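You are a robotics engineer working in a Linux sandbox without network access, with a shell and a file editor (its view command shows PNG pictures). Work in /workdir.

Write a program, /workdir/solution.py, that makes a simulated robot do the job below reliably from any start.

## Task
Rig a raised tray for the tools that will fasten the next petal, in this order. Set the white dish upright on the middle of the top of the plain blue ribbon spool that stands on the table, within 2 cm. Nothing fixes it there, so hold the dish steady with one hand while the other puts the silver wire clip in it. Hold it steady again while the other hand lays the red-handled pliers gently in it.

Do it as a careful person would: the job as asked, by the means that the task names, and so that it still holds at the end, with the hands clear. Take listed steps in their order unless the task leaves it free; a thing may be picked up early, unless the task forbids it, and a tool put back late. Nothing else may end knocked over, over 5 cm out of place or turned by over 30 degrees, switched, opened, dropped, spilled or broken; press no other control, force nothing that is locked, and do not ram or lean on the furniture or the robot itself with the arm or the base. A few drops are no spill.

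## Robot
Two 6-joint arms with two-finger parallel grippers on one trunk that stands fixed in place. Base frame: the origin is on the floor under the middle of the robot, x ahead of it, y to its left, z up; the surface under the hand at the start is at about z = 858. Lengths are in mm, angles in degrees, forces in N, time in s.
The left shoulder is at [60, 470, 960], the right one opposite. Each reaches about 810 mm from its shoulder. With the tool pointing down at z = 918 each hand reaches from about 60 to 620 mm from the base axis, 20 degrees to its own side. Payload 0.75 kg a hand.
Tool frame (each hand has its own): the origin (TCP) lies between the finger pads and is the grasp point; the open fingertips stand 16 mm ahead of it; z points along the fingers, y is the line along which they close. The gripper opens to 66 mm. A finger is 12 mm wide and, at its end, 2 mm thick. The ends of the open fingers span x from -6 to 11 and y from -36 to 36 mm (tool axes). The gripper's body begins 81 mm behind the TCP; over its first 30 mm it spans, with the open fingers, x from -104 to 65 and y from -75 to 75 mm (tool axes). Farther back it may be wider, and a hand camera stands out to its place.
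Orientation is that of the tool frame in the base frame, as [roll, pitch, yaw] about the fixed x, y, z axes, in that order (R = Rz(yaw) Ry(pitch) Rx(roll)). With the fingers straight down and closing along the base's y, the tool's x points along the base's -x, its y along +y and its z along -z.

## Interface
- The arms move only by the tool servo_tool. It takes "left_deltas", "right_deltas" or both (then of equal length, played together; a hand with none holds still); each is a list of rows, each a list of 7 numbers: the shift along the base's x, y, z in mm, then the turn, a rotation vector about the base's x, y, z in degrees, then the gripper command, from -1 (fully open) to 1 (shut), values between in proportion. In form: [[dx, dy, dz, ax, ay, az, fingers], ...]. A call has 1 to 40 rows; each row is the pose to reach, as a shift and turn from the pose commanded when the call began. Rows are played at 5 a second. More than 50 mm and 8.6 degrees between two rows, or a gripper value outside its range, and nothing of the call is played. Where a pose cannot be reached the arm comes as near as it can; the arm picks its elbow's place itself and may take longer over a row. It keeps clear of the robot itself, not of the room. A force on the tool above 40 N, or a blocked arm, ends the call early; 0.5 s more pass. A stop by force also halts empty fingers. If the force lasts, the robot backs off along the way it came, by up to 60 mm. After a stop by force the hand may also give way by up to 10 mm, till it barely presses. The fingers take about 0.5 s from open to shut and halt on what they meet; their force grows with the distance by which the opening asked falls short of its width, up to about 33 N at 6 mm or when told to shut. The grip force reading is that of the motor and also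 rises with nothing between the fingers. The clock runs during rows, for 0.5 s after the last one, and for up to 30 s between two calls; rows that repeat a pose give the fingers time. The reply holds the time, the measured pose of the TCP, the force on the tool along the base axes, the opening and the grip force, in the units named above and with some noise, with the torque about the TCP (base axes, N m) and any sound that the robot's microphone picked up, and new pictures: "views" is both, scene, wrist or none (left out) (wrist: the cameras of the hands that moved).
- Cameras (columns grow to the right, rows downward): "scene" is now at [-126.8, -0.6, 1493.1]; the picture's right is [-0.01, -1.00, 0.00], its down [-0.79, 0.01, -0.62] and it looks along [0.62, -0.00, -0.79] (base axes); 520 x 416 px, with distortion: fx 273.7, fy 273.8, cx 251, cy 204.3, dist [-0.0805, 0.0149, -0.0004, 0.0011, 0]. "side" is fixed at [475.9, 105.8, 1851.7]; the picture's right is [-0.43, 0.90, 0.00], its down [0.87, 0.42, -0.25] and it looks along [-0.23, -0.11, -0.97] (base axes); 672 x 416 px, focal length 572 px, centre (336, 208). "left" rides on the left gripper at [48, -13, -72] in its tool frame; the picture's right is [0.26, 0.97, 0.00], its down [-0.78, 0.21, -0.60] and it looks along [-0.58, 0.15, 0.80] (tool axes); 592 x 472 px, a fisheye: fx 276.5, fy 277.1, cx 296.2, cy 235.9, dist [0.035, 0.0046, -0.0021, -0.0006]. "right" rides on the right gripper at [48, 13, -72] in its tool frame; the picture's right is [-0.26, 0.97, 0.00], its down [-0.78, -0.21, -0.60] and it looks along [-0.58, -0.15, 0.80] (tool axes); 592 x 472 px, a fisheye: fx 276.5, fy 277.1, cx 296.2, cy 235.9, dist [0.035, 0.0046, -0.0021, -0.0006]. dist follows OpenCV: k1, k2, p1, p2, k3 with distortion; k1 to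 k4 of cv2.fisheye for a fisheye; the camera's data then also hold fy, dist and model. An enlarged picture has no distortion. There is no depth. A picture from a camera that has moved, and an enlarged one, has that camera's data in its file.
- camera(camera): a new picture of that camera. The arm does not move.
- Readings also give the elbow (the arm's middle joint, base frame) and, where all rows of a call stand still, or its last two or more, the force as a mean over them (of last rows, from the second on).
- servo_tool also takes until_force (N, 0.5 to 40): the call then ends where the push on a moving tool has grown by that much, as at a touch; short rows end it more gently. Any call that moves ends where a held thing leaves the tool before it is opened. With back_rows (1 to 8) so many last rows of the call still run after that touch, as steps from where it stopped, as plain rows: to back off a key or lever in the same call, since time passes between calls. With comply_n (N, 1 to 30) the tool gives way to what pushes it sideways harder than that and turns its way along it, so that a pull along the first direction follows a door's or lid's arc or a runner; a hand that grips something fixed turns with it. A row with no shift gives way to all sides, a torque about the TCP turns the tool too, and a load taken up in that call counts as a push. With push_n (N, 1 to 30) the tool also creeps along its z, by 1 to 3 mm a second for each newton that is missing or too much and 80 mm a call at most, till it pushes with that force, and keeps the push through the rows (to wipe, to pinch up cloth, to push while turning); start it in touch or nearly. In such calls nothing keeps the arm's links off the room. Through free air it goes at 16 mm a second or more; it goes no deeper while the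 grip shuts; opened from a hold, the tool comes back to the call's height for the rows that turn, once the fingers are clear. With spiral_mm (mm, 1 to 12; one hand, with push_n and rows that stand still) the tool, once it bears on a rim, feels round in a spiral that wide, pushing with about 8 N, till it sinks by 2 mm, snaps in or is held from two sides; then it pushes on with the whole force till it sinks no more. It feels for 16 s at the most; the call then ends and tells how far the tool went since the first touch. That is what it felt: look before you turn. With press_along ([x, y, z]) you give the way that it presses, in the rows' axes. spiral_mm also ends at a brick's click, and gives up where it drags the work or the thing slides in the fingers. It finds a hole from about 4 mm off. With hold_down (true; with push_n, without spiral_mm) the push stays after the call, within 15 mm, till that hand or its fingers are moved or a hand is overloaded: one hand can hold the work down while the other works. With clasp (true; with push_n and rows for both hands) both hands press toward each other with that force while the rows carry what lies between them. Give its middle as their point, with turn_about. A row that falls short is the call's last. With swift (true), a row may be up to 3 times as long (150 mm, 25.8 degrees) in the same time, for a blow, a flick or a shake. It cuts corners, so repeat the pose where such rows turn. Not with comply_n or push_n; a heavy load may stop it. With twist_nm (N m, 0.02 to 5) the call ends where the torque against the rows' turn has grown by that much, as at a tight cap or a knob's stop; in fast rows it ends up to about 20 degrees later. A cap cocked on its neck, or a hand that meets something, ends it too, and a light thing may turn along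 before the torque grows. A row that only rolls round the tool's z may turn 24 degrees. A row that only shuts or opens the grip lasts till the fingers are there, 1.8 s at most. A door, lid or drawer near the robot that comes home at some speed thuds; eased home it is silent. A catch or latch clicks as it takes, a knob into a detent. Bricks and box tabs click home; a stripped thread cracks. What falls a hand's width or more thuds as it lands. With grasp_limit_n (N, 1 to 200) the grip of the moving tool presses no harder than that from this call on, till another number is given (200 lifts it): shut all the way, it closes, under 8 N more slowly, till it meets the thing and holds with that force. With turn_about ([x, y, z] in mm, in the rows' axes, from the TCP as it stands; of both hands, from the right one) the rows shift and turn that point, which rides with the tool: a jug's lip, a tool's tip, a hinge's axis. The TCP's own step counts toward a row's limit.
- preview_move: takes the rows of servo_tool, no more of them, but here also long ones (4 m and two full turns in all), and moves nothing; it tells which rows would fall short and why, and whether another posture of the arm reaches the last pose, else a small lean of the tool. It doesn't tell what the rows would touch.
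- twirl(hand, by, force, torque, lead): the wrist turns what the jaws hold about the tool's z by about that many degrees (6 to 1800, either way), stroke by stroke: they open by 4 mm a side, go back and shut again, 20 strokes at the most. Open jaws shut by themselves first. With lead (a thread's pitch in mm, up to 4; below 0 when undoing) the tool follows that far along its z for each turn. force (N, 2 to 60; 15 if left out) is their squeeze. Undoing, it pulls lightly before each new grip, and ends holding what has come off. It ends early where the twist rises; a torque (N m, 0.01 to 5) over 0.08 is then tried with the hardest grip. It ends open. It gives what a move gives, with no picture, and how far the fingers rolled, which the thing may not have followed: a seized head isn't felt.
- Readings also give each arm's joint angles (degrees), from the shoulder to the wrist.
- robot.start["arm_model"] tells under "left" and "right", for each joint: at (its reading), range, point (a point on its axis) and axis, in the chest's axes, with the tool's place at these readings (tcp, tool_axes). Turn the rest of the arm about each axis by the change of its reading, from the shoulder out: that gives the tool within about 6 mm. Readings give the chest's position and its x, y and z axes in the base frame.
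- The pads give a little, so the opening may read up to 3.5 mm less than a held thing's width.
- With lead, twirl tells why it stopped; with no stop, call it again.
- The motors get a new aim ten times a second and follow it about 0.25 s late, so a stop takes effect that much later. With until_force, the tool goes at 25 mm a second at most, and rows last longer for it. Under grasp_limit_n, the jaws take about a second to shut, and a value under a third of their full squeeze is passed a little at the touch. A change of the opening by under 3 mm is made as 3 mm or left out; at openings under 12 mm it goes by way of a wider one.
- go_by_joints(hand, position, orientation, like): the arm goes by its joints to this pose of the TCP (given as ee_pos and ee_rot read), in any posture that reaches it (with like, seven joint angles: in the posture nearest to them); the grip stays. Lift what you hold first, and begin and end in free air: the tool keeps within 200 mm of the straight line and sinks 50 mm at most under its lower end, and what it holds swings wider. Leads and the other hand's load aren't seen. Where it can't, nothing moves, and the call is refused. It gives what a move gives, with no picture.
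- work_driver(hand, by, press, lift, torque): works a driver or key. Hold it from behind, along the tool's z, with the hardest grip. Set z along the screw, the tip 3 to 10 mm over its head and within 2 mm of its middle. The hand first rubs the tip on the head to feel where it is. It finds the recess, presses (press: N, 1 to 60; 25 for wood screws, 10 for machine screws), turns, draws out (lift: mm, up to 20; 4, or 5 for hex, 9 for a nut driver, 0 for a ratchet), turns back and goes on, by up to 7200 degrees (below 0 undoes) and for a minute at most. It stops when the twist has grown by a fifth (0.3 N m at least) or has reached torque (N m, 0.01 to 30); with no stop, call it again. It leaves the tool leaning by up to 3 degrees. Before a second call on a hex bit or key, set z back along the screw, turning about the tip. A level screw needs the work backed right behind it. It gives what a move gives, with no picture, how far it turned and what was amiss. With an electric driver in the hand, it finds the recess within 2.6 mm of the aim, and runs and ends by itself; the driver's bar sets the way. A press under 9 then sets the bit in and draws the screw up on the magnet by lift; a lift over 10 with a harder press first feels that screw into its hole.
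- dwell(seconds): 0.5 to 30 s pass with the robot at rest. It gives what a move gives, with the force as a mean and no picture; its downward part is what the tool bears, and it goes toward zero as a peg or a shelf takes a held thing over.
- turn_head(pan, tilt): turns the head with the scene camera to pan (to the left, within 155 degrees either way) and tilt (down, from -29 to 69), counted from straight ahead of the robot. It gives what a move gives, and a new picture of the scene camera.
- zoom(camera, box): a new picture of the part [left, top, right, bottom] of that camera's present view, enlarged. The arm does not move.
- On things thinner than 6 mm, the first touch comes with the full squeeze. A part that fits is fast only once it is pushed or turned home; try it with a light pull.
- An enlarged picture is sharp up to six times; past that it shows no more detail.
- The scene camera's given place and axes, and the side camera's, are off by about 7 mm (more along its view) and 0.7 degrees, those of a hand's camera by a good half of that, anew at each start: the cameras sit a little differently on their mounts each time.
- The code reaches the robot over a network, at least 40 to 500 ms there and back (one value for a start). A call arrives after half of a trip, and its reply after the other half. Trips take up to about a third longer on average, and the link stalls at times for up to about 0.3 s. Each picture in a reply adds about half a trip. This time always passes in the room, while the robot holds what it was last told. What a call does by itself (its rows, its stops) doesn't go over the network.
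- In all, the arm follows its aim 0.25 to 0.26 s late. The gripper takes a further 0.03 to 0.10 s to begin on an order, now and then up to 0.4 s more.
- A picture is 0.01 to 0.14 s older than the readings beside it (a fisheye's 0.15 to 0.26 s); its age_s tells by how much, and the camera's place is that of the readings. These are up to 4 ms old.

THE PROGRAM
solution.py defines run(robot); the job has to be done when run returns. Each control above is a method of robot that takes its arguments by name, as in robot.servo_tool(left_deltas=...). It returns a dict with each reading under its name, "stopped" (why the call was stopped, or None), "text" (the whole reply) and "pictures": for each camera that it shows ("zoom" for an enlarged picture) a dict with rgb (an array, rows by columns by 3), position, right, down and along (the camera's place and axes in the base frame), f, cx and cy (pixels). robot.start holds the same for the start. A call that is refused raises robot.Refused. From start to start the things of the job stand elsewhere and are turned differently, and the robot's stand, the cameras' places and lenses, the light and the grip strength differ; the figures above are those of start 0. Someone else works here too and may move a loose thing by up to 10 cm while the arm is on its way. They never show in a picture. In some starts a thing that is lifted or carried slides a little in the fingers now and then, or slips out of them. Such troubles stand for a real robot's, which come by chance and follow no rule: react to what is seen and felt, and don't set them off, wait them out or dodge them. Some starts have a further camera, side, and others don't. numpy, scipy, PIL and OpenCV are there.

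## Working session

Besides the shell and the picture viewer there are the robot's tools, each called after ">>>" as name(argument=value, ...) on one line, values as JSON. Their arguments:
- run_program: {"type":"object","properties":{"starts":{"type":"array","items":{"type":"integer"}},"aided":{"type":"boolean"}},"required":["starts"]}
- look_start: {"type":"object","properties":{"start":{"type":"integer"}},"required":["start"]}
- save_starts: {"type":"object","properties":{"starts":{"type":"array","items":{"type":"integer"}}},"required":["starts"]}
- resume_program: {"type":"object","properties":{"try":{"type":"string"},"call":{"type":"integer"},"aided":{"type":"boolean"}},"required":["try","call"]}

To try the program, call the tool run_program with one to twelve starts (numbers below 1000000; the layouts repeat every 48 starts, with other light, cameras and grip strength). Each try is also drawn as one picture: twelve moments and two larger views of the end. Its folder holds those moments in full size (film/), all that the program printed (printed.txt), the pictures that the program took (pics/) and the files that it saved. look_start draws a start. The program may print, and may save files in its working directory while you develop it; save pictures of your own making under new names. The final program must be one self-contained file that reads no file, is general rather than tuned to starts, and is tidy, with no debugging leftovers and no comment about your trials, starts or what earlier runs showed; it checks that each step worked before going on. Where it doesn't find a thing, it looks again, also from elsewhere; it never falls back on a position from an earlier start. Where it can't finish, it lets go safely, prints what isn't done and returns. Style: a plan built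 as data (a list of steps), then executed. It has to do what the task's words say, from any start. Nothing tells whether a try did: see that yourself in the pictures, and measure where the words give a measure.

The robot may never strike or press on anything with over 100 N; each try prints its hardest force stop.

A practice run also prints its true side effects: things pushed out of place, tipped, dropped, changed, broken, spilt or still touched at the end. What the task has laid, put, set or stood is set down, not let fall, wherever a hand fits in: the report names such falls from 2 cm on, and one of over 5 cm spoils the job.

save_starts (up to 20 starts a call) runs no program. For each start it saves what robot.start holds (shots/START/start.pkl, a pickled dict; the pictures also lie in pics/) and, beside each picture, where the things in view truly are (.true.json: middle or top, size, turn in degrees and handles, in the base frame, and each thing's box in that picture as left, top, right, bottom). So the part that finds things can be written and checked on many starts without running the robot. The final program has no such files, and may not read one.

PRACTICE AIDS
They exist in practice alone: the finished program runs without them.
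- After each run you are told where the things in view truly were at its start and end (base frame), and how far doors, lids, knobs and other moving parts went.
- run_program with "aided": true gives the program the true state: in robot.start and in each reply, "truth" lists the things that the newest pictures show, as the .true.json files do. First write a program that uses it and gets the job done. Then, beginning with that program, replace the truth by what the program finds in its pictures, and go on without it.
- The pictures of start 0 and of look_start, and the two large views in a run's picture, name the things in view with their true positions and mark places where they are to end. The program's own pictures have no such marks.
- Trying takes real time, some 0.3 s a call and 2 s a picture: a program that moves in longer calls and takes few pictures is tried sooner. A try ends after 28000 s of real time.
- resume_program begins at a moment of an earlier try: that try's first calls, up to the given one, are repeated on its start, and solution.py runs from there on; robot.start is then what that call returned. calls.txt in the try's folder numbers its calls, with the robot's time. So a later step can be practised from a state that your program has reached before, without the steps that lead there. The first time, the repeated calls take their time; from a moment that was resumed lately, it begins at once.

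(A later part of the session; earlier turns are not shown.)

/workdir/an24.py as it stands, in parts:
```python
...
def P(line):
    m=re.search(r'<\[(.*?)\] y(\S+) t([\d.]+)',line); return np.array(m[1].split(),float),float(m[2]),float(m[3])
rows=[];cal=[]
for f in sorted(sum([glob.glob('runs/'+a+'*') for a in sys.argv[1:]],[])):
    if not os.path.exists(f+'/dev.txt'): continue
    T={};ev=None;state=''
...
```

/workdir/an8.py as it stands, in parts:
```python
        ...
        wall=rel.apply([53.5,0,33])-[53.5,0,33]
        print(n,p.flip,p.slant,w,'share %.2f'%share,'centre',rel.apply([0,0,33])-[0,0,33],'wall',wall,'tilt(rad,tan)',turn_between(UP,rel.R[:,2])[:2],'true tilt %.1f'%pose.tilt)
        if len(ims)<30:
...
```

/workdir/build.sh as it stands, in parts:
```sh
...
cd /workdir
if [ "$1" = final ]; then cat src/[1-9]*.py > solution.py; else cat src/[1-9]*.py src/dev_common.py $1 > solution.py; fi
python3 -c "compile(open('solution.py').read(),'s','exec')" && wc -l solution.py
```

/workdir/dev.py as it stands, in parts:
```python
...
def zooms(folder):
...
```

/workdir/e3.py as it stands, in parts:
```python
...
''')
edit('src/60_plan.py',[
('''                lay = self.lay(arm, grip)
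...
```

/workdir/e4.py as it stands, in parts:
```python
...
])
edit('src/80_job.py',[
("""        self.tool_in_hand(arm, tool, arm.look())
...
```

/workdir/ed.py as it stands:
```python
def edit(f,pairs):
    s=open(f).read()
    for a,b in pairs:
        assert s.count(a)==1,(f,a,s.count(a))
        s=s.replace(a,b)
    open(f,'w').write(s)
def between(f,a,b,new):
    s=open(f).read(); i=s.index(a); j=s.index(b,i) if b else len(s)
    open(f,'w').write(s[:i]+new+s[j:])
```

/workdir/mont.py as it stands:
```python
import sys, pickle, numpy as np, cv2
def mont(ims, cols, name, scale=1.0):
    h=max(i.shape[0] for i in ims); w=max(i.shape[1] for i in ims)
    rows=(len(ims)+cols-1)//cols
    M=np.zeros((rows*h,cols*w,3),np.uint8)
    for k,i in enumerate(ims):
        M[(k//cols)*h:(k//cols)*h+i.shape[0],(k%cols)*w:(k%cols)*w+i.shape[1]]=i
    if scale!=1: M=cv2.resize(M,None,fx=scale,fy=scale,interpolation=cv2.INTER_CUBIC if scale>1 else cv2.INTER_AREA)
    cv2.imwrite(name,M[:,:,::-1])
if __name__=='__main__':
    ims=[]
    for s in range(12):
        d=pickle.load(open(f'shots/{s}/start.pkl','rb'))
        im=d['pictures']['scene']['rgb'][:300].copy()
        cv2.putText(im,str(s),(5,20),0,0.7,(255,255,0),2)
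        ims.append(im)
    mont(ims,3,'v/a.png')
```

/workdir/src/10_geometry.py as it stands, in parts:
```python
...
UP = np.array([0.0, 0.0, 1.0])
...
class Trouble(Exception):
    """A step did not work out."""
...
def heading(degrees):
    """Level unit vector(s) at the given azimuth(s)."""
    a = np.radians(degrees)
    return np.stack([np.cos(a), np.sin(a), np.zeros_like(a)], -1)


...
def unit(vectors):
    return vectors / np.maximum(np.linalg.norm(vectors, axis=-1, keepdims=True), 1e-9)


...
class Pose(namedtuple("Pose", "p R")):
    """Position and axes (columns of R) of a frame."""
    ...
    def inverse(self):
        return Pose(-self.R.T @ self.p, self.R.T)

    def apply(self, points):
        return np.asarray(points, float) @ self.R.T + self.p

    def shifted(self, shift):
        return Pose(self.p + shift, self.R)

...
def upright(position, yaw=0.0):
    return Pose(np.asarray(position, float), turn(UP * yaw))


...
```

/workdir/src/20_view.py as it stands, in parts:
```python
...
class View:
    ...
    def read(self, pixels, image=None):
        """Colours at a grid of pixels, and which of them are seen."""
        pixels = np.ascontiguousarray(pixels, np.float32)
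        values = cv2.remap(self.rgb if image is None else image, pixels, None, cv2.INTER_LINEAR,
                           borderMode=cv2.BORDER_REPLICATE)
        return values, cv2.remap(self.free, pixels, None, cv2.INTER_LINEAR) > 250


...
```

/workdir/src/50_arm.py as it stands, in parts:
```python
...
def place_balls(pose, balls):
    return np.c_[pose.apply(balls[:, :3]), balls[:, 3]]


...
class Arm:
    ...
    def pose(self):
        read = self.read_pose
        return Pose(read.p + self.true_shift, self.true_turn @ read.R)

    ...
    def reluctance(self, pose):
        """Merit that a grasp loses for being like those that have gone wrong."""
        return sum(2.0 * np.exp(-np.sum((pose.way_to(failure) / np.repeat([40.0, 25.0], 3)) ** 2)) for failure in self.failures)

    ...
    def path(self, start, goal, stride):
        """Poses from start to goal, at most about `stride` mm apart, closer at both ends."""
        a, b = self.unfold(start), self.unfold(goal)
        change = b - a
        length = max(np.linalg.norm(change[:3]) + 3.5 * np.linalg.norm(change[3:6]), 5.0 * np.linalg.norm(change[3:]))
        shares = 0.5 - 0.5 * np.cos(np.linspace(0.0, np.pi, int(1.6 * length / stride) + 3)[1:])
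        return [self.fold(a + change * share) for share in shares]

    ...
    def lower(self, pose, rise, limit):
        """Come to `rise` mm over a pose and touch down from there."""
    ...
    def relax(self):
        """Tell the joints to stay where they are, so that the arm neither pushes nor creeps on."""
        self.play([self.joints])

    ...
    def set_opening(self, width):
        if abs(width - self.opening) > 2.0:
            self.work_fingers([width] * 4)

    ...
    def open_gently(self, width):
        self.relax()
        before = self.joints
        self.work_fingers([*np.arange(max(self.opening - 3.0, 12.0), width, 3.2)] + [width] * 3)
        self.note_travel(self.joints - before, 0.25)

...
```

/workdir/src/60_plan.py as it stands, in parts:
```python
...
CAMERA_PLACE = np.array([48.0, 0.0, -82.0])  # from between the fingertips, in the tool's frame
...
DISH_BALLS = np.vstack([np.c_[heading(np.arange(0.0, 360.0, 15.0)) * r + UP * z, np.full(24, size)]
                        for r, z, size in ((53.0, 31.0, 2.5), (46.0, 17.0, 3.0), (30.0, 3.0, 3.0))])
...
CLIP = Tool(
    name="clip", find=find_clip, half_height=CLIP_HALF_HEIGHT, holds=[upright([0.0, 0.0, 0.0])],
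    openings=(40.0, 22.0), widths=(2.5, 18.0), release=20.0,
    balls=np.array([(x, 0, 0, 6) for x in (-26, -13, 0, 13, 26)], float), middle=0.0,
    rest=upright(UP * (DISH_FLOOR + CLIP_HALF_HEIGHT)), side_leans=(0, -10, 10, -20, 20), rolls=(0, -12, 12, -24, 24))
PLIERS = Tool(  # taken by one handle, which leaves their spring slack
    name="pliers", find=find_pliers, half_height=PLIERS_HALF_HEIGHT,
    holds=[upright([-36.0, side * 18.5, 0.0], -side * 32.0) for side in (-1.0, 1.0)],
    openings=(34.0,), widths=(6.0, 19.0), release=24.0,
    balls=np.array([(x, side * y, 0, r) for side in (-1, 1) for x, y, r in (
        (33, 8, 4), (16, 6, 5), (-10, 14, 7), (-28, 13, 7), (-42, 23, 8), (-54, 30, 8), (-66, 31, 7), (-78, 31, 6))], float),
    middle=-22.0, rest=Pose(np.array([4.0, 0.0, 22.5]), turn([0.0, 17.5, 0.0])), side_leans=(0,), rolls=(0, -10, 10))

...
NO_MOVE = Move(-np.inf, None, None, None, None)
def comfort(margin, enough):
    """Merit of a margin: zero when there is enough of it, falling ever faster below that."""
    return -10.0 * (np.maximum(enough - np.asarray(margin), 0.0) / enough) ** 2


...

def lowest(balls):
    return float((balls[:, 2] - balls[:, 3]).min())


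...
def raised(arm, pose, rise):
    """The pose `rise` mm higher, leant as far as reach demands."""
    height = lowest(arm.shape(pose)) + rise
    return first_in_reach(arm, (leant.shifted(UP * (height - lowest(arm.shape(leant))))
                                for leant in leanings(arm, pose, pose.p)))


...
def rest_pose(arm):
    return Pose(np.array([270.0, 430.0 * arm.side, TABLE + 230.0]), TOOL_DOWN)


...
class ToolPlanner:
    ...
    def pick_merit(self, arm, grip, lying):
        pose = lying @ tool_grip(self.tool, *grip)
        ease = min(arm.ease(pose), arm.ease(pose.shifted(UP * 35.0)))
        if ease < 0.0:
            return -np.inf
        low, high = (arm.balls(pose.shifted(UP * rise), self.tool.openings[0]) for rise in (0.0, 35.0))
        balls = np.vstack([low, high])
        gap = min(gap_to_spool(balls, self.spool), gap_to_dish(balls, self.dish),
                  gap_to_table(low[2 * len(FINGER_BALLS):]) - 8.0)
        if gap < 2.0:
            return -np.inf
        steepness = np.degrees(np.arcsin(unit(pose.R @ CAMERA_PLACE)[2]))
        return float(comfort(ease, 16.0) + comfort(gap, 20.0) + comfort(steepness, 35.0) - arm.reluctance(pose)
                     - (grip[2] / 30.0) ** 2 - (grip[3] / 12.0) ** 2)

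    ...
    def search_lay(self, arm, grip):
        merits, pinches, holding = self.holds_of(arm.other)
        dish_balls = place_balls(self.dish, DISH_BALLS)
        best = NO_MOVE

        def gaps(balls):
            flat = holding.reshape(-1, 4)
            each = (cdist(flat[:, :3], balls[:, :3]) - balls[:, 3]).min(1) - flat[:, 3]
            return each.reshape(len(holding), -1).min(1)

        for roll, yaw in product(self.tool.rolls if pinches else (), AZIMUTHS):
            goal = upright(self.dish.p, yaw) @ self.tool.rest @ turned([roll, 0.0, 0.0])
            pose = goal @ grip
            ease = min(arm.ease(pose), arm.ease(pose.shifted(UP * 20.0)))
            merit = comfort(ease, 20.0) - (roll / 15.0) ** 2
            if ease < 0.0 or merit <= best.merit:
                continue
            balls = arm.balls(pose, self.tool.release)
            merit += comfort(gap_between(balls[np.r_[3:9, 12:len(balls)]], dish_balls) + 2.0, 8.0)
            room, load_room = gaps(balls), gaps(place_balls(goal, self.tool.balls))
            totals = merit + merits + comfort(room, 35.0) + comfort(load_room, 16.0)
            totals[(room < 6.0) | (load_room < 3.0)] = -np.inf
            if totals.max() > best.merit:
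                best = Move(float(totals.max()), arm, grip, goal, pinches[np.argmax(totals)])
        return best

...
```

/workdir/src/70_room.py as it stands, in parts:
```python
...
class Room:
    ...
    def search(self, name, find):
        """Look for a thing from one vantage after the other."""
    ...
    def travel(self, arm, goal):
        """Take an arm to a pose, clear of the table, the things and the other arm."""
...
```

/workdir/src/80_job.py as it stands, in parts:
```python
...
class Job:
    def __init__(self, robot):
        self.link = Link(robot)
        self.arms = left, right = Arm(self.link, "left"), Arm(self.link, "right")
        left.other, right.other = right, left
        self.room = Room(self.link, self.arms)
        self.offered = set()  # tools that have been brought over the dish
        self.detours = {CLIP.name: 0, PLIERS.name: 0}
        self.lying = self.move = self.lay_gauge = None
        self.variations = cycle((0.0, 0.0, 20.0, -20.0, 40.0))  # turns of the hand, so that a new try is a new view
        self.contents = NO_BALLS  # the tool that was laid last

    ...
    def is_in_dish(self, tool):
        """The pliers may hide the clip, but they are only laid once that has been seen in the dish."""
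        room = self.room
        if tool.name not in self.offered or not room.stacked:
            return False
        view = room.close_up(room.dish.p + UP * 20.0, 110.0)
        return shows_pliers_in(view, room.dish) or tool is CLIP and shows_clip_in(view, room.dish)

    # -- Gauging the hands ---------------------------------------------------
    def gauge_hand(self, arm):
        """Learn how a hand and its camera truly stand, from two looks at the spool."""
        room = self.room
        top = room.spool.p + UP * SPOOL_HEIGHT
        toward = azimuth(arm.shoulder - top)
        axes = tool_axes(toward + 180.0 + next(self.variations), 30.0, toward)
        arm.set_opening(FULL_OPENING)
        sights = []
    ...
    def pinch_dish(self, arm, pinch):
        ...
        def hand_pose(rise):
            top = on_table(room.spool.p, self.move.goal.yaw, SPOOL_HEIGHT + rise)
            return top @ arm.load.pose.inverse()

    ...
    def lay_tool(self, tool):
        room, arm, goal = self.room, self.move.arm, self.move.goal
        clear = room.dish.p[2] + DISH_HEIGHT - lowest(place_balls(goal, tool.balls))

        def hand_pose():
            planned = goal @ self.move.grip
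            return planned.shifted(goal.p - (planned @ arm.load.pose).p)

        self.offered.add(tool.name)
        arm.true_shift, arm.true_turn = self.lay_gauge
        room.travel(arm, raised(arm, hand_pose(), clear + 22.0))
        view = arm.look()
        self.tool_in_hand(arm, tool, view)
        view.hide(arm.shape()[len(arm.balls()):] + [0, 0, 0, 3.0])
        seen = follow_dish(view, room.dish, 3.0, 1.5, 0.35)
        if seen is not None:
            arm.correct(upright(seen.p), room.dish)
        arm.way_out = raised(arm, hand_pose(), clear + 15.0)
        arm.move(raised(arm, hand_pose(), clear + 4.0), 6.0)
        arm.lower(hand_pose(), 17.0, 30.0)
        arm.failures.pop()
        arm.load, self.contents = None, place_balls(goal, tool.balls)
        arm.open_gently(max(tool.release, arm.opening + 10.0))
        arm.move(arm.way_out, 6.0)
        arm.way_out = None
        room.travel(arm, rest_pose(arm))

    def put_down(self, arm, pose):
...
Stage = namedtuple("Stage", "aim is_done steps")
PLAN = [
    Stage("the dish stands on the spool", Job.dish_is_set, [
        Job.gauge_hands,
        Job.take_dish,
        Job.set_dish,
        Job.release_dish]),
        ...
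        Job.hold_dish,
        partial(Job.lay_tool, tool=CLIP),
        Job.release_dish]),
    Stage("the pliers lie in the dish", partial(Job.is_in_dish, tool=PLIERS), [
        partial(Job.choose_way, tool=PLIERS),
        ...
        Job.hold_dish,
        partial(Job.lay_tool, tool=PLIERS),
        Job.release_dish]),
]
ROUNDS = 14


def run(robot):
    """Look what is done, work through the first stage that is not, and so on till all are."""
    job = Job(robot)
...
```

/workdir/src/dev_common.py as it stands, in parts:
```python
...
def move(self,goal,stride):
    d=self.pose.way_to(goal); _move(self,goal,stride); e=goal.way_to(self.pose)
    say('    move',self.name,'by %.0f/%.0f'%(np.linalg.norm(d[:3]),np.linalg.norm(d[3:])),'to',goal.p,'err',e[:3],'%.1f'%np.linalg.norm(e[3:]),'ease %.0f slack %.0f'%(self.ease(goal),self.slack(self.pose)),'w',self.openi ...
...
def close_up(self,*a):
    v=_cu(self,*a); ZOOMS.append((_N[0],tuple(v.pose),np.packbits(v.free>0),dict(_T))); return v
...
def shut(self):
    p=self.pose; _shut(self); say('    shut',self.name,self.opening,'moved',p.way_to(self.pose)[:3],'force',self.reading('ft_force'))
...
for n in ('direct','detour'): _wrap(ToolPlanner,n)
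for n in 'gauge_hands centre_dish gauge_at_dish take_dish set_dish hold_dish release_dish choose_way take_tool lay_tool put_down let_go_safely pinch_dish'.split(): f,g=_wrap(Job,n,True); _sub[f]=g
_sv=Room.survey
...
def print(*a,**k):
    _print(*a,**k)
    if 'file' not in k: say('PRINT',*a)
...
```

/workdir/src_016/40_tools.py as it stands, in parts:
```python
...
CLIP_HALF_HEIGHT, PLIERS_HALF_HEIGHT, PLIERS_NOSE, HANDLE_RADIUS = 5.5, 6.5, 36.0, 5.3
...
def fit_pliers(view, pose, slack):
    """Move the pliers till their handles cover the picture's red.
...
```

```bash
cd /workdir && cat t5.py; sed -n 1,60p t15.py
```

```text
from dev import *
class FR:
    def __init__(s,d): s.start=d
def layout(s):
    d=pickle.load(open(f'shots/{s}/start.pkl','rb')); T={}
    for f in glob.glob(f'shots/{s}/pics/*.true.json'):
        for t in json.load(open(f))['things']: T[t['name']]=t
    L=Link(FR(d)); 
    sp=upright(T['spare plain ribbon spool']['centre'][:2]+[858]); di=upright(T['sprinkle dish']['centre'][:2]+[858])
    cl=upright(T['wire clip']['centre'],T['wire clip']['yaw'])
    pl=upright(T['pliers handle']['pivot'],T['needle nose pliers']['yaw']+11)
    l,r=Arm(L,'left'),Arm(L,'right'); l.other,r.other=r,l
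    return l,r,sp,di,cl,pl
def desc(c,tool,dish):
    if c.arm is None: return 'NONE'
    P=c.goal@c.grip; z=c.grip.R[:,2]; H=dish@dish_grip(c.pinch); hb=c.arm.other.balls(H,4)
    return f'{c.merit:5.1f} {c.arm.name[0]} pk({np.degrees(np.arcsin(-z[0])):3.0f},{np.degrees(np.arcsin(-z[1])):3.0f},f{int(c.grip.R[0,0]>0)}) y{c.goal.yaw:4.0f} e{c.arm.ease(P):3.0f} h{c.pinch[0]:3.0f},{c.pinch[1]:d},{c.pinch[2]:3.0f} e{c.arm.other.ease(H):3.0f} g{gap_between(c.arm.balls(P,tool.release),hb):3.0f},{gap_between(place_balls(c.goal,tool.balls),hb):3.0f}'
if __name__=='__main__':
  for s in map(int,sys.argv[1:]):
    left,right,sp,di,cl,pl=layout(s); arms=(left,right)
    t0=time.time(); m=plan_dish(arms,di,sp)
    dish=sp.shifted(UP*68); o=f'{s:2d} {m.merit:4.1f} {m.arm.name[0]} {m.pinch[0]:3.0f},{m.pinch[1]:d},{m.pinch[2]:3.0f} {m.goal.yaw:4.0f}'
    for tool,ly in ((CLIP,cl),(PLIERS,pl)):
        pn=ToolPlanner(arms,tool,sp,dish); c=pn.direct(ly); o+=' | '+desc(c,tool,dish)
        if c.merit<-6:
            spots=[p for p in product(np.arange(300,441,45),np.arange(-300,330,45)) if level_distance(p,sp.p)>150]
            d=pn.detour(ly,spots)
            if d.arm: o+=f'\n      detour {d.merit:.1f} {d.arm.name} to {d.goal.p[:2]} {wrap(d.goal.yaw-ly.yaw):.0f} -> '+desc(pn.direct(d.goal),tool,dish)
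    print(o,'%.0fs'%(time.time()-t0),flush=True)
"""Offline run of the moves of the tool stages: are there clear ways?"""
from t5 import *
def put(arm,pose,w=None):
    pose=arm.as_read(pose)
    arm.link.readings[arm.name+'_ee_pos']=pose.p; arm.link.readings[arm.name+'_ee_rot']=Rotation.from_matrix(pose.R).as_euler('xyz',degrees=True)
    if w is not None: arm.link.readings[arm.name+'_grip_width']=w
LEGS=[]
def fake(self,goal,stride):
    if self.load:
        for p in self.path(self.pose,goal,10): LEGS.append(lowest(self.shape(p))-TABLE)
    put(self,goal)
Arm.move=fake
def play(s,arms,sp,tool,ly,pn=None):
    dish=sp.shifted(UP*68); room=Room(arms[0].link,arms); room.spool,room.dish=sp,dish
    for a in arms: put(a,rest_pose(a),30.); a.load=None
    pn=pn or ToolPlanner(arms,tool,sp,dish); m=pn.direct(ly); o=''
    if m.merit<-7:
        spots=[p for p in product(np.arange(300,441,45),np.arange(-300,330,45)) if level_distance(p,sp.p)>150]
        d=pn.detour(ly,spots)
        if d.merit>m.merit+3:
            a=d.arm
            try:
                put(a,rest_pose(a),66.); room.travel(a,raised(a,ly@d.grip,65.)); put(a,ly@d.grip,12.); a.load=Load(d.grip.inverse(),tool.balls,a.pose); put(a,raised(a,a.pose,32.))
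                room.travel(a,raised(a,d.goal@d.grip,28.))
            except Trouble as t: o+=' DETOUR FAIL '
            return o+'detour(%.0f) '%m.merit+play(s,arms,sp,tool,d.goal,pn)
    if m.arm is None: return 'NO PLAN'
    a=m.arm; b=a.other; lay=m.goal@m.grip; step='gauge'; o+=f'{m.merit:5.1f} {a.name[0]} tw{(a.unfold(lay)-a.unfold(ly@m.grip))[-1]:4.0f}'
    try:
        put(a,rest_pose(a),66.); room.travel(a,facing(a,dish.p+UP*33,IN_SIGHT,lay.R))
        step='pick'; room.travel(a,raised(a,ly@m.grip,65.)); put(a,ly@m.grip,12.); a.load=Load(m.grip.inverse(),tool.balls,a.pose); put(a,raised(a,a.pose,32.))
        hold=dish@dish_grip(m.pinch); needs=np.vstack([b.balls(p) for p in (hold,raised(b,hold.backed(45.),60.))])
        step='wait'; t=time.time(); w=room.waiting_place(a,lay,needs); del LEGS[:]; room.travel(a,w); o+=f' wait {w.p[:2].round()} h{lowest(a.shape(w))-TABLE:.0f} m{room.margins(a,w,needs).round()} top {max(LEGS+[0]):.0f}'
        step='hold'; room.travel(b,raised(b,hold.backed(45.),22.)); put(b,hold,4.)
        clear=dish.p[2]+33-lowest(place_balls(m.goal,tool.balls))
        step='lay'; del LEGS[:]; room.travel(a,raised(a,lay,clear+22)); o+=f' top {max(LEGS):.0f}'
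        a.load=None; put(a,raised(a,lay,clear+15),22.)
        step='back'; room.travel(a,rest_pose(a)); put(b,off_the_wall(hold),30.); step='leave'; room.travel(b,rest_pose(b))
    except Trouble as t: o+=f' FAIL at {step}'
    return o
if __name__=='__main__':
  for s in map(int,sys.argv[1:]):
    left,right,sp,di,cl,pl=layout(s); t0=time.time()
    print(f'{s:2d}',' | '.join(play(s,(left,right),sp,tool,ly) for tool,ly in ((CLIP,cl),(PLIERS,pl))),'%.0fs'%(time.time()-t0),flush=True)
```

```bash
cd /workdir && cp -r src src_023 && (python3 t15.py $(seq 0 23) > /tmp/old_a.txt & python3 t15.py $(seq 24 47) > /tmp/old_b.txt; wait) && python3 - <<'EOF'
from ed import *
edit('src/60_plan.py',[("""def lowest(balls):""",'''def steepness(pose):
    """How steeply the hand's camera looks down on its fingertips."""
    return float(np.degrees(np.arcsin(unit(pose.R @ CAMERA_PLACE)[2])))


def lowest(balls):'''),
("""        steepness = np.degrees(np.arcsin(unit(pose.R @ CAMERA_PLACE)[2]))
        return float(comfort(ease, 16.0) + comfort(gap, 20.0) + comfort(steepness, 35.0) - arm.reluctance(pose)""",
"""        return float(comfort(ease, 16.0) + comfort(gap, 20.0) + comfort(steepness(pose), 35.0) - arm.reluctance(pose)"""),
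("""        dish_balls = place_balls(self.dish, DISH_BALLS)
        best = NO_MOVE
""","""        dish_balls = place_balls(self.dish, DISH_BALLS)
        insight = 4.0 * comfort(steepness(grip), 30.0) if self.tool is PLIERS else 0.0  # end-on, their nose is hard to place
        best = NO_MOVE
"""),
("merit = comfort(ease, 20.0) - (roll / 15.0) ** 2","merit = insight + comfort(ease, 20.0) - (roll / 15.0) ** 2"),
("rest=Pose(np.array([4.0, 0.0, 22.5])","rest=Pose(np.array([2.0, 0.0, 22.5])")])
EOF
(python3 t15.py $(seq 0 23) > /tmp/new_a.txt & python3 t15.py $(seq 24 47) > /tmp/new_b.txt; wait); cat /tmp/old_[ab].txt | awk -F'|' '{print substr($1,1,3) substr($2,1,30)}' > /tmp/o; cat /tmp/new_[ab].txt | awk -F'|' '{print $2}' > /tmp/n; paste /tmp/o /tmp/n | cut -c1-150
```

```text
Still running in the background as job /tmp/bash_jobs.1000/2e9b911b99b1 (pid 8917).
```

```bash
cd /workdir; ls /tmp/bash_jobs.1000/2e9b911b99b1; cat /tmp/bash_jobs.1000/2e9b911b99b1/rc 2>/dev/null; cat /tmp/bash_jobs.1000/2e9b911b99b1/stdout /tmp/bash_jobs.1000/2e9b911b99b1/stderr; wc -l /tmp/old_?.txt /tmp/new_?.txt; diff -r src src_023
```

```text
pid
rc
stderr
stdout
waiter
0
 0   -1.8 l tw  53 wait [443. 169	  -1.8 l tw  53 wait [445. 168.] h32 m[ 32.  39. 127.  75.] top 45 top 130 30s
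 1   -2.3 l tw  -5 wait [416. 157	  -2.2 l tw  -5 wait [416. 159.] h32 m[32. 32. 93. 20.] top 32 top 130 15s
 2   -1.6 l tw 142 wait [337. 153	  -1.6 l tw 142 wait [336. 154.] h32 m[ 32.  35. 128.  41.] top 32 top 130 14s
 3   -4.6 l tw 203 wait [331. 247	  -4.2 l tw 191 wait [298. 275.] h32 m[32. 52. 96. 88.] top 45 top 190 15s
 4   -1.8 l tw 119 wait [409. 189	  -1.8 l tw 119 wait [408. 190.] h32 m[ 32.  36. 129.  63.] top 32 top 130 20s
 5   -2.5 l tw -49 wait [324. 121	  -2.2 l tw -49 wait [322. 121.] h32 m[ 32.  48. 133.  24.] top 32 top 130 8s
 6   -6.1 l tw  97 wait [508.  25	  -5.5 l tw  97 wait [509.  26.] h32 m[ 32.  38. 122.  11.] top 45 top 130 12s
 7   -1.2 l tw  37 wait [395. 156	  -1.1 l tw  37 wait [394. 158.] h32 m[ 32.  52. 139.  39.] top 35 top 130 20s
 8   -1.5 l tw 106 wait [391. 210	  -1.4 l tw 106 wait [390. 211.] h32 m[ 32.  36. 129.  56.] top 32 top 130 16s
 9   -2.6 l tw 164 wait [373. 204	  -2.5 l tw  -5 wait [377. 161.] h32 m[ 32.  30. 113.  18.] top 32 top 130 9s
10   -1.8 l tw-135 wait [436.  83	  -1.7 l tw-135 wait [434.  83.] h32 m[32. 46. 76. 19.] top 45 top 123 14s
11   -1.2 l tw  -5 wait [383. 146	  -1.1 l tw  -5 wait [382. 148.] h32 m[ 32.  46. 138.  57.] top 32 top 130 16s
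12   -2.4 l tw -59 wait [410. 164	  -2.3 l tw -59 wait [323. 117.] h32 m[32. 29. 52. 76.] top 130 top 130 10s
13   -2.6 l tw  75 wait [370. 102	  -2.3 l tw -44 wait [347.  91.] h32 m[ 32.  46. 118.  51.] top 34 top 130 9s
14   -2.7 l tw  96 wait [525. 140	  -2.5 l tw  96 wait [526. 142.] h32 m[ 32.  39. 101.  18.] top 45 top 130 8s
15   -2.1 l tw  36 wait [445. 124	  -2.1 l tw  36 wait [446. 126.] h32 m[ 32.  33. 126.  50.] top 45 top 130 9s
16   -1.4 l tw  42 wait [345. 279	  -1.4 l tw  42 wait [416. 253.] h32 m[ 32.  31. 122.  85.] top 35 top 130 14s
17   -1.2 l tw   9 wait [462.  68	  -1.1 l tw   9 wait [460.  68.] h32 m[32. 46. 59. 22.] top 131 top 123 8s
18   -2.7 l tw-120 wait [388. 131	  -2.5 l tw-119 wait [389. 130.] h32 m[ 32.  35. 118.  55.] top 32 top 130 8s
19   -2.4 l tw -64 wait [357. 205	  -2.3 l tw -64 wait [356. 207.] h32 m[ 32.  36. 106.  82.] top 45 top 130 18s
20   -2.6 l tw -66 wait [375. 137	  -2.4 l tw -66 wait [373. 136.] h32 m[ 32.  30. 113.  24.] top 32 top 130 7s
21   -3.0 l tw -25 wait [392. 187	  -2.7 l tw -25 wait [390. 188.] h32 m[32. 32. 92. 84.] top 32 top 130 6s
22   -2.2 l tw  54 wait [500. 229	  -2.3 l tw  54 wait [502. 228.] h32 m[ 32.  39. 127.  57.] top 45 top 130 11s
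23   -1.5 l tw 118 wait [367. 178	  -1.5 l tw 118 wait [366. 179.] h32 m[ 32.  35. 128.  48.] top 32 top 130 13s
24   -1.9 l tw  93 wait [395. 140	  -1.6 l tw -77 wait [327. 125.] h32 m[ 32.  30. 114.  25.] top 32 top 130 11s
25   -1.9 l tw  48 wait [403. 140	  -1.7 l tw  48 wait [402. 142.] h32 m[ 32.  35. 128.  53.] top 32 top 130 7s
26   -2.1 l tw -50 wait [374.  95	  -2.0 l tw -50 wait [376.  96.] h32 m[ 32.  45. 130.  43.] top 33 top 130 13s
27   -2.4 l tw  39 wait [366.  85	  -2.1 l tw -68 wait [333.  88.] h32 m[ 32.  35. 103.  49.] top 35 top 130 15s
28   -2.0 l tw 192 wait [381. 179	  -2.0 l tw 192 wait [381. 181.] h32 m[ 32.  39. 132.  83.] top 48 top 130 12s
29   -4.0 l tw  38 wait [403. 113	  -3.9 l tw  49 wait [397. 106.] h32 m[ 32.  43. 127.  49.] top 34 top 130 22s
30   -2.7 l tw -62 wait [ 331. -1	  -2.4 l tw -62 wait [ 329. -117.] h32 m[32. 43. 70. 18.] top 165 top 174 14s
31   -2.3 l tw  15 wait [416. 122	  -2.1 l tw  15 wait [416. 124.] h32 m[32. 32. 93. 23.] top 32 top 130 9s
32   -2.6 l tw -87 wait [263. 216	  -2.5 l tw -87 wait [301. 188.] h32 m[32. 29. 52. 73.] top 45 top 130 9s
33   -1.5 l tw  27 wait [441. 166	  -1.4 l tw  27 wait [440. 167.] h32 m[ 32.  52. 139.  52.] top 34 top 130 15s
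34   -3.3 l tw -90 wait [395. 111	  -3.1 l tw -90 wait [393. 111.] h32 m[ 32.  43. 127.  48.] top 45 top 130 12s
35   -1.2 l tw  62 wait [315. 159	  -1.2 l tw  62 wait [314. 160.] h32 m[ 32.  35. 127.  40.] top 35 top 130 14s
36   -1.1 l tw  -4 wait [359. 193	  -1.1 l tw  -4 wait [359. 195.] h32 m[ 32.  40. 132.  84.] top 32 top 130 11s
37   -1.7 l tw-151 wait [419. 107	  -1.7 l tw-151 wait [417. 107.] h32 m[ 32.  46. 113.  20.] top 45 top 123 14s
38   -2.0 l tw  62 wait [438. 205	  -2.0 l tw  62 wait [440. 205.] h32 m[ 32.  39. 124.  84.] top 45 top 130 13s
39   -1.7 l tw  99 wait [390. 180	  -1.6 l tw  98 wait [390. 180.] h32 m[ 32.  36. 128.  50.] top 32 top 130 11s
40   -5.8 l tw -84 wait [434.  62	 detour(-8)  -2.9 r tw -30 wait [ 341. -153.] h32 m[32. 35. 55. 58.] top 96 top 130 21s
41   -2.0 l tw   4 wait [450. 178	  -1.8 l tw   4 wait [448. 179.] h32 m[ 32.  43. 136.  39.] top 32 top 130 7s
42   -2.4 l tw   6 wait [393. 169	  -2.2 l tw   6 wait [392. 171.] h32 m[ 32.  35. 105.  89.] top 32 top 130 10s
43   -3.1 l tw  63 wait [357.  56	  -3.8 l tw-273 wait [340.  45.] h32 m[ 32.  42. 126.  25.] top 45 top 130 15s
44   -2.5 l tw  34 wait [309.  59	  -2.4 l tw  34 wait [308.  60.] h32 m[ 32.  46. 125.  54.] top 34 top 130 9s
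45  detour(-9)  -3.3 r tw -42 wai	 detour(-11)  -3.1 r tw -42 wait [ 369. -256.] h32 m[ 32.  33. 112.  67.] top 136 top 130 17s
46   -2.4 l tw  20 wait [418. 165	  -2.2 l tw  20 wait [418. 167.] h32 m[32. 32. 93. 19.] top 32 top 130 6s
47   -1.6 l tw  68 wait [437. 142	  -1.5 l tw  68 wait [436. 143.] h32 m[ 32.  52. 139.  47.] top 32 top 130 19s
   24 /tmp/old_a.txt
   24 /tmp/old_b.txt
   24 /tmp/new_a.txt
   24 /tmp/new_b.txt
   96 total
diff -r src/60_plan.py src_023/60_plan.py
21c21
<     middle=-22.0, rest=Pose(np.array([2.0, 0.0, 22.5]), turn([0.0, 17.5, 0.0])), side_leans=(0,), rolls=(0, -10, 10))
---
>     middle=-22.0, rest=Pose(np.array([4.0, 0.0, 22.5]), turn([0.0, 17.5, 0.0])), side_leans=(0,), rolls=(0, -10, 10))
64,68d63
< def steepness(pose):
<     """How steeply the hand's camera looks down on its fingertips."""
<     return float(np.degrees(np.arcsin(unit(pose.R @ CAMERA_PLACE)[2])))
< 
< 
192c187,188
<         return float(comfort(ease, 16.0) + comfort(gap, 20.0) + comfort(steepness(pose), 35.0) - arm.reluctance(pose)
---
>         steepness = np.degrees(np.arcsin(unit(pose.R @ CAMERA_PLACE)[2]))
>         return float(comfort(ease, 16.0) + comfort(gap, 20.0) + comfort(steepness, 35.0) - arm.reluctance(pose)
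204d199
<         insight = 4.0 * comfort(steepness(grip), 30.0) if self.tool is PLIERS else 0.0  # end-on, their nose is hard to place
216c211
<             merit = insight + comfort(ease, 20.0) - (roll / 15.0) ** 2
---
>             merit = comfort(ease, 20.0) - (roll / 15.0) ** 2
```

```bash
cd /workdir && cat > an25.py <<'EOF'
"""Fit of the pliers in the head's last close-up."""
from dev import *
import re
def P(line):
    m=re.search(r'<\[(.*?)\] y(\S+) t([\d.]+)',line); return np.array(m[1].split(),float),float(m[2]),float(m[3])
for f in sorted(sum([glob.glob('runs/'+a+'*') for a in sys.argv[1:]],[])):
    if not os.path.exists(f+'/dev.txt'): continue
    t=open(f+'/dev.txt').read()
    if 'PRINT Done' not in t: continue
    L=t.split('\n'); sv=[l for l in L if ' spool <' in l][-1]; dish=upright(P(sv[sv.index('dish'):])[0])
    pl=[l for l in L if 'direct =' in l][-1]; yaw=P(pl[pl.index('goal'):])[1]
    n,v,T=zooms(f)[-1]
    guess=upright(dish.p,yaw)@PLIERS.rest
    t0=time.time(); pose,match=fit_pliers(v,guess,[8.,8.,4.,4.,8.,8.])
    nose=pose.apply([PLIERS_NOSE,0,0])-dish.p
    print('%-12s y%4.0f match %.2f hinge'%(f[5:],yaw,match),upright(dish.p,pose.yaw).inverse().apply(pose.p).round(),'pitch %.0f'%-np.degrees(np.arcsin(pose.R[2,0])),'nose r %.0f z %.0f'%(np.hypot(*nose[:2]),nose[2]),'true tilt',T['pliers'][2],'%.1fs'%(time.time()-t0))
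EOF
python3 an25.py 016 017 018 019 020 021 023
```

```text
016_start21  y-108 match 0.92 hinge [ 1. 13. 18.] pitch 22 nose r 37 z 4 true tilt 17 0.5s
016_start34  y -24 match 0.94 hinge [-13. -13.  46.] pitch 17 nose r 25 z 36 true tilt 17 0.4s
016_start4   y -48 match 0.93 hinge [ -4. -14.  44.] pitch 18 nose r 34 z 33 true tilt 16 0.5s
016_start40  y-108 match 0.91 hinge [ 4.  8. 25.] pitch 23 nose r 38 z 11 true tilt 18 0.5s
016_start46  y -36 match 0.93 hinge [-14. -16.  44.] pitch 19 nose r 25 z 33 true tilt 19 0.4s
017_start1   y -36 match 0.94 hinge [-13. -10.  47.] pitch 18 nose r 24 z 36 true tilt 18 0.4s
017_start21  y-120 match 0.93 hinge [-3. 16. 14.] pitch 22 nose r 34 z 0 true tilt 17 0.4s
017_start29  y  12 match 0.96 hinge [-10.  -2.  36.] pitch 19 nose r 25 z 24 true tilt 20 0.3s
017_start3   y -72 match 0.92 hinge [ 3. -7. 34.] pitch 21 nose r 37 z 21 true tilt 18 0.5s
017_start31  y-108 match 0.92 hinge [-0. 11. 17.] pitch 23 nose r 34 z 3 true tilt 18 0.4s
017_start40  y   0 match 0.96 hinge [ 3.  1. 50.] pitch 3 nose r 39 z 48 true tilt 3 0.4s
017_start43  y  12 match 0.95 hinge [-0.  3. 33.] pitch 17 nose r 34 z 22 true tilt 18 0.3s
018_start10  y -48 match 0.94 hinge [ -8. -11.  44.] pitch 22 nose r 28 z 30 true tilt 21 0.4s
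018_start11  y -48 match 0.94 hinge [ -8. -16.  45.] pitch 21 nose r 30 z 32 true tilt 20 0.4s
018_start3   y -72 match 0.92 hinge [ 4. -5. 33.] pitch 21 nose r 38 z 20 true tilt 17 0.5s
018_start45  y 144 match 0.91 hinge [23. 12. 46.] pitch 13 nose r 59 z 38 true tilt 16 0.4s
018_start7   y -48 match 0.94 hinge [ -7. -12.  45.] pitch 19 nose r 29 z 33 true tilt 18 0.4s
018_start9   y-168 match 0.95 hinge [ 6. -1. 29.] pitch 18 nose r 40 z 18 true tilt 17 0.4s
019_start10  y  12 match 0.96 hinge [-3.  0. 38.] pitch 18 nose r 32 z 27 true tilt 18 0.4s
019_start12  y  12 match 0.96 hinge [-6.  1. 38.] pitch 17 nose r 29 z 28 true tilt 18 0.4s
019_start13  y -24 match 0.95 hinge [ -8. -11.  45.] pitch 16 nose r 29 z 35 true tilt 16 0.4s
019_start17  y   0 match 0.96 hinge [-7. -2. 41.] pitch 16 nose r 28 z 30 true tilt 18 0.4s
019_start18  y -48 match 0.93 hinge [ -5. -14.  44.] pitch 17 nose r 32 z 34 true tilt 17 0.4s
019_start6   y-108 match 0.92 hinge [ 6.  7. 24.] pitch 21 nose r 40 z 11 true tilt 16 0.5s
019_start8   y -60 match 0.92 hinge [  0. -13.  39.] pitch 20 nose r 36 z 27 true tilt 18 0.5s
020_start19  y -48 match 0.93 hinge [ -8. -17.  46.] pitch 20 nose r 31 z 34 true tilt 19 0.4s
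020_start20  y-168 match 0.95 hinge [ 3.  0. 28.] pitch 20 nose r 36 z 15 true tilt 21 0.4s
020_start24  y  12 match 0.96 hinge [-3.  0. 39.] pitch 15 nose r 32 z 30 true tilt 16 0.4s
020_start25  y -48 match 0.93 hinge [ -5. -15.  44.] pitch 18 nose r 33 z 33 true tilt 16 0.4s
020_start26  y-144 match 0.94 hinge [-9. 15. 11.] pitch 25 nose r 28 z -5 true tilt 20 0.4s
020_start27  y -36 match 0.95 hinge [ -8. -11.  47.] pitch 16 nose r 29 z 37 true tilt 16 0.4s
020_start28  y -84 match 0.93 hinge [ 2. -5. 34.] pitch 22 nose r 36 z 20 true tilt 19 0.5s
020_start37  y   0 match 0.96 hinge [-4.  0. 41.] pitch 16 nose r 31 z 31 true tilt 17 0.4s
021_start78  y -12 match 0.96 hinge [-8. -2. 43.] pitch 16 nose r 27 z 33 true tilt 16 0.4s
021_start80  y -36 match 0.94 hinge [-11. -15.  48.] pitch 19 nose r 27 z 36 true tilt 18 0.4s
021_start81  y -48 match 0.93 hinge [ -6. -14.  45.] pitch 19 nose r 32 z 33 true tilt 18 0.5s
021_start83  y -60 match 0.93 hinge [ -4. -13.  42.] pitch 22 nose r 32 z 29 true tilt 20 0.5s
021_start84  y -60 match 0.94 hinge [ -3. -14.  44.] pitch 20 nose r 33 z 31 true tilt 18 0.5s
021_start86  y 180 match 0.93 hinge [15.  2. 39.] pitch 16 nose r 49 z 29 true tilt 19 0.4s
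021_start87  y-168 match 0.95 hinge [ -1. -11.  26.] pitch 17 nose r 35 z 15 true tilt 17 0.4s
021_start89  y -36 match 0.93 hinge [ -9. -15.  47.] pitch 18 nose r 29 z 36 true tilt 17 0.4s
021_start90  y-168 match 0.95 hinge [ 9.  2. 30.] pitch 16 nose r 43 z 21 true tilt 16 0.4s
021_start92  y -24 match 0.96 hinge [-7. -6. 47.] pitch 17 nose r 28 z 36 true tilt 16 0.4s
021_start95  y -48 match 0.94 hinge [ -8. -13.  45.] pitch 19 nose r 30 z 33 true tilt 18 0.4s
023_start30  y   0 match 0.96 hinge [ 6.  9. 49.] pitch 3 nose r 43 z 48 true tilt 3 0.4s
023_start32  y -36 match 0.94 hinge [-10. -18.  48.] pitch 17 nose r 31 z 38 true tilt 16 0.4s
023_start33  y-168 match 0.95 hinge [ 4. -5. 27.] pitch 17 nose r 39 z 17 true tilt 17 0.4s
023_start35  y -60 match 0.94 hinge [ -7. -10.  44.] pitch 20 nose r 29 z 31 true tilt 20 0.5s
023_start83  y 180 match 0.94 hinge [14.  3. 38.] pitch 16 nose r 48 z 28 true tilt 19 0.4s
023_start84  y -72 match 0.93 hinge [ -1. -12.  38.] pitch 23 nose r 34 z 24 true tilt 20 0.5s
```

```bash
cd /workdir && python3 - <<'EOF'
from ed import *
edit('src/80_job.py',[
("self.lying = self.move = self.lay_gauge = None","self.lying = self.move = self.lay_gauge = self.laid_at = None"),
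("""    # -- Gauging the hands""",'''    def pliers_are_seated(self):
        """Pliers that lie level have their nose on the rim."""
        dish = self.room.dish
        expected = upright(dish.p, self.move.goal.yaw) @ PLIERS.rest
        seen, match = fit_pliers(self.room.close_up(dish.p + UP * 20.0, 110.0), expected, [8.0, 8.0, 4.0, 4.0, 8.0, 8.0])
        return match < 0.85 or seen.tilt > 9.0

    # -- Gauging the hands'''),
("""        arm.lower(hand_pose(), 17.0, 30.0)
        arm.failures.pop()
        arm.load, self.contents = None, place_balls(goal, tool.balls)
        arm.open_gently(max(tool.release, arm.opening + 10.0))
        arm.move(arm.way_out, 6.0)
        arm.way_out = None
        room.travel(arm, rest_pose(arm))
""",'''        arm.lower(hand_pose(), 21.0, 34.0)
        arm.failures.pop()
        arm.load, self.contents = None, place_balls(goal, tool.balls)
        self.lay_gauge, self.laid_at = (arm.true_shift, arm.true_turn), arm.pose.shifted(-room.dish.p)

    def seat_pliers(self):
        """Take the handle again where it was let go, and draw the pliers back till their nose is clear of the rim."""
        room, arm = self.room, self.move.arm
        self.pinch_dish(arm.other, self.move.pinch)
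        arm.true_shift, arm.true_turn = self.lay_gauge
        pose = self.laid_at.shifted(room.dish.p)
        arm.set_opening(PLIERS.openings[0])
        room.travel(arm, raised(arm, pose, 45.0))
        arm.way_out = arm.pose
        arm.move(pose, 5.0)
        arm.relax()
        arm.shut()
        if not PLIERS.widths[0] < arm.opening < PLIERS.widths[1]:
            raise Trouble(f"the {arm.name} hand missed the pliers")
        arm.move(arm.pose.shifted(2.0 * UP - 13.0 * heading(self.move.goal.yaw)), 3.0)

    def release_tool(self, tool):
        arm = self.move.arm
        arm.open_gently(max(tool.release, arm.opening + 10.0))
        arm.move(arm.way_out, 6.0)
        arm.way_out = None
        self.room.travel(arm, rest_pose(arm))
'''),
("""        partial(Job.lay_tool, tool=CLIP),
""","""        partial(Job.lay_tool, tool=CLIP),
        partial(Job.release_tool, tool=CLIP),
"""),
("""        partial(Job.lay_tool, tool=PLIERS),
        Job.release_dish]),
""","""        partial(Job.lay_tool, tool=PLIERS),
        partial(Job.release_tool, tool=PLIERS),
        Job.release_dish]),
    Stage("the pliers' nose is down in the dish", Job.pliers_are_seated, [
        Job.seat_pliers,
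        partial(Job.release_tool, tool=PLIERS),
        Job.release_dish]),
""")])
edit('src/dev_common.py',[("'gauge_hands centre_dish","'seat_pliers release_tool gauge_hands centre_dish")])
EOF
cat > src/dev_far.py <<'EOF'

_lay=Job.lay_tool
def lay_far(self,tool):
    m=self.move
    if tool is PLIERS: self.move=m._replace(goal=m.goal.shifted(14*heading(m.goal.yaw)))
    _lay(self,tool)
PLAN[3].steps[4]=partial(lay_far,tool=PLIERS)
EOF
./build.sh src/dev_far.py
```

```text
1929 solution.py
```

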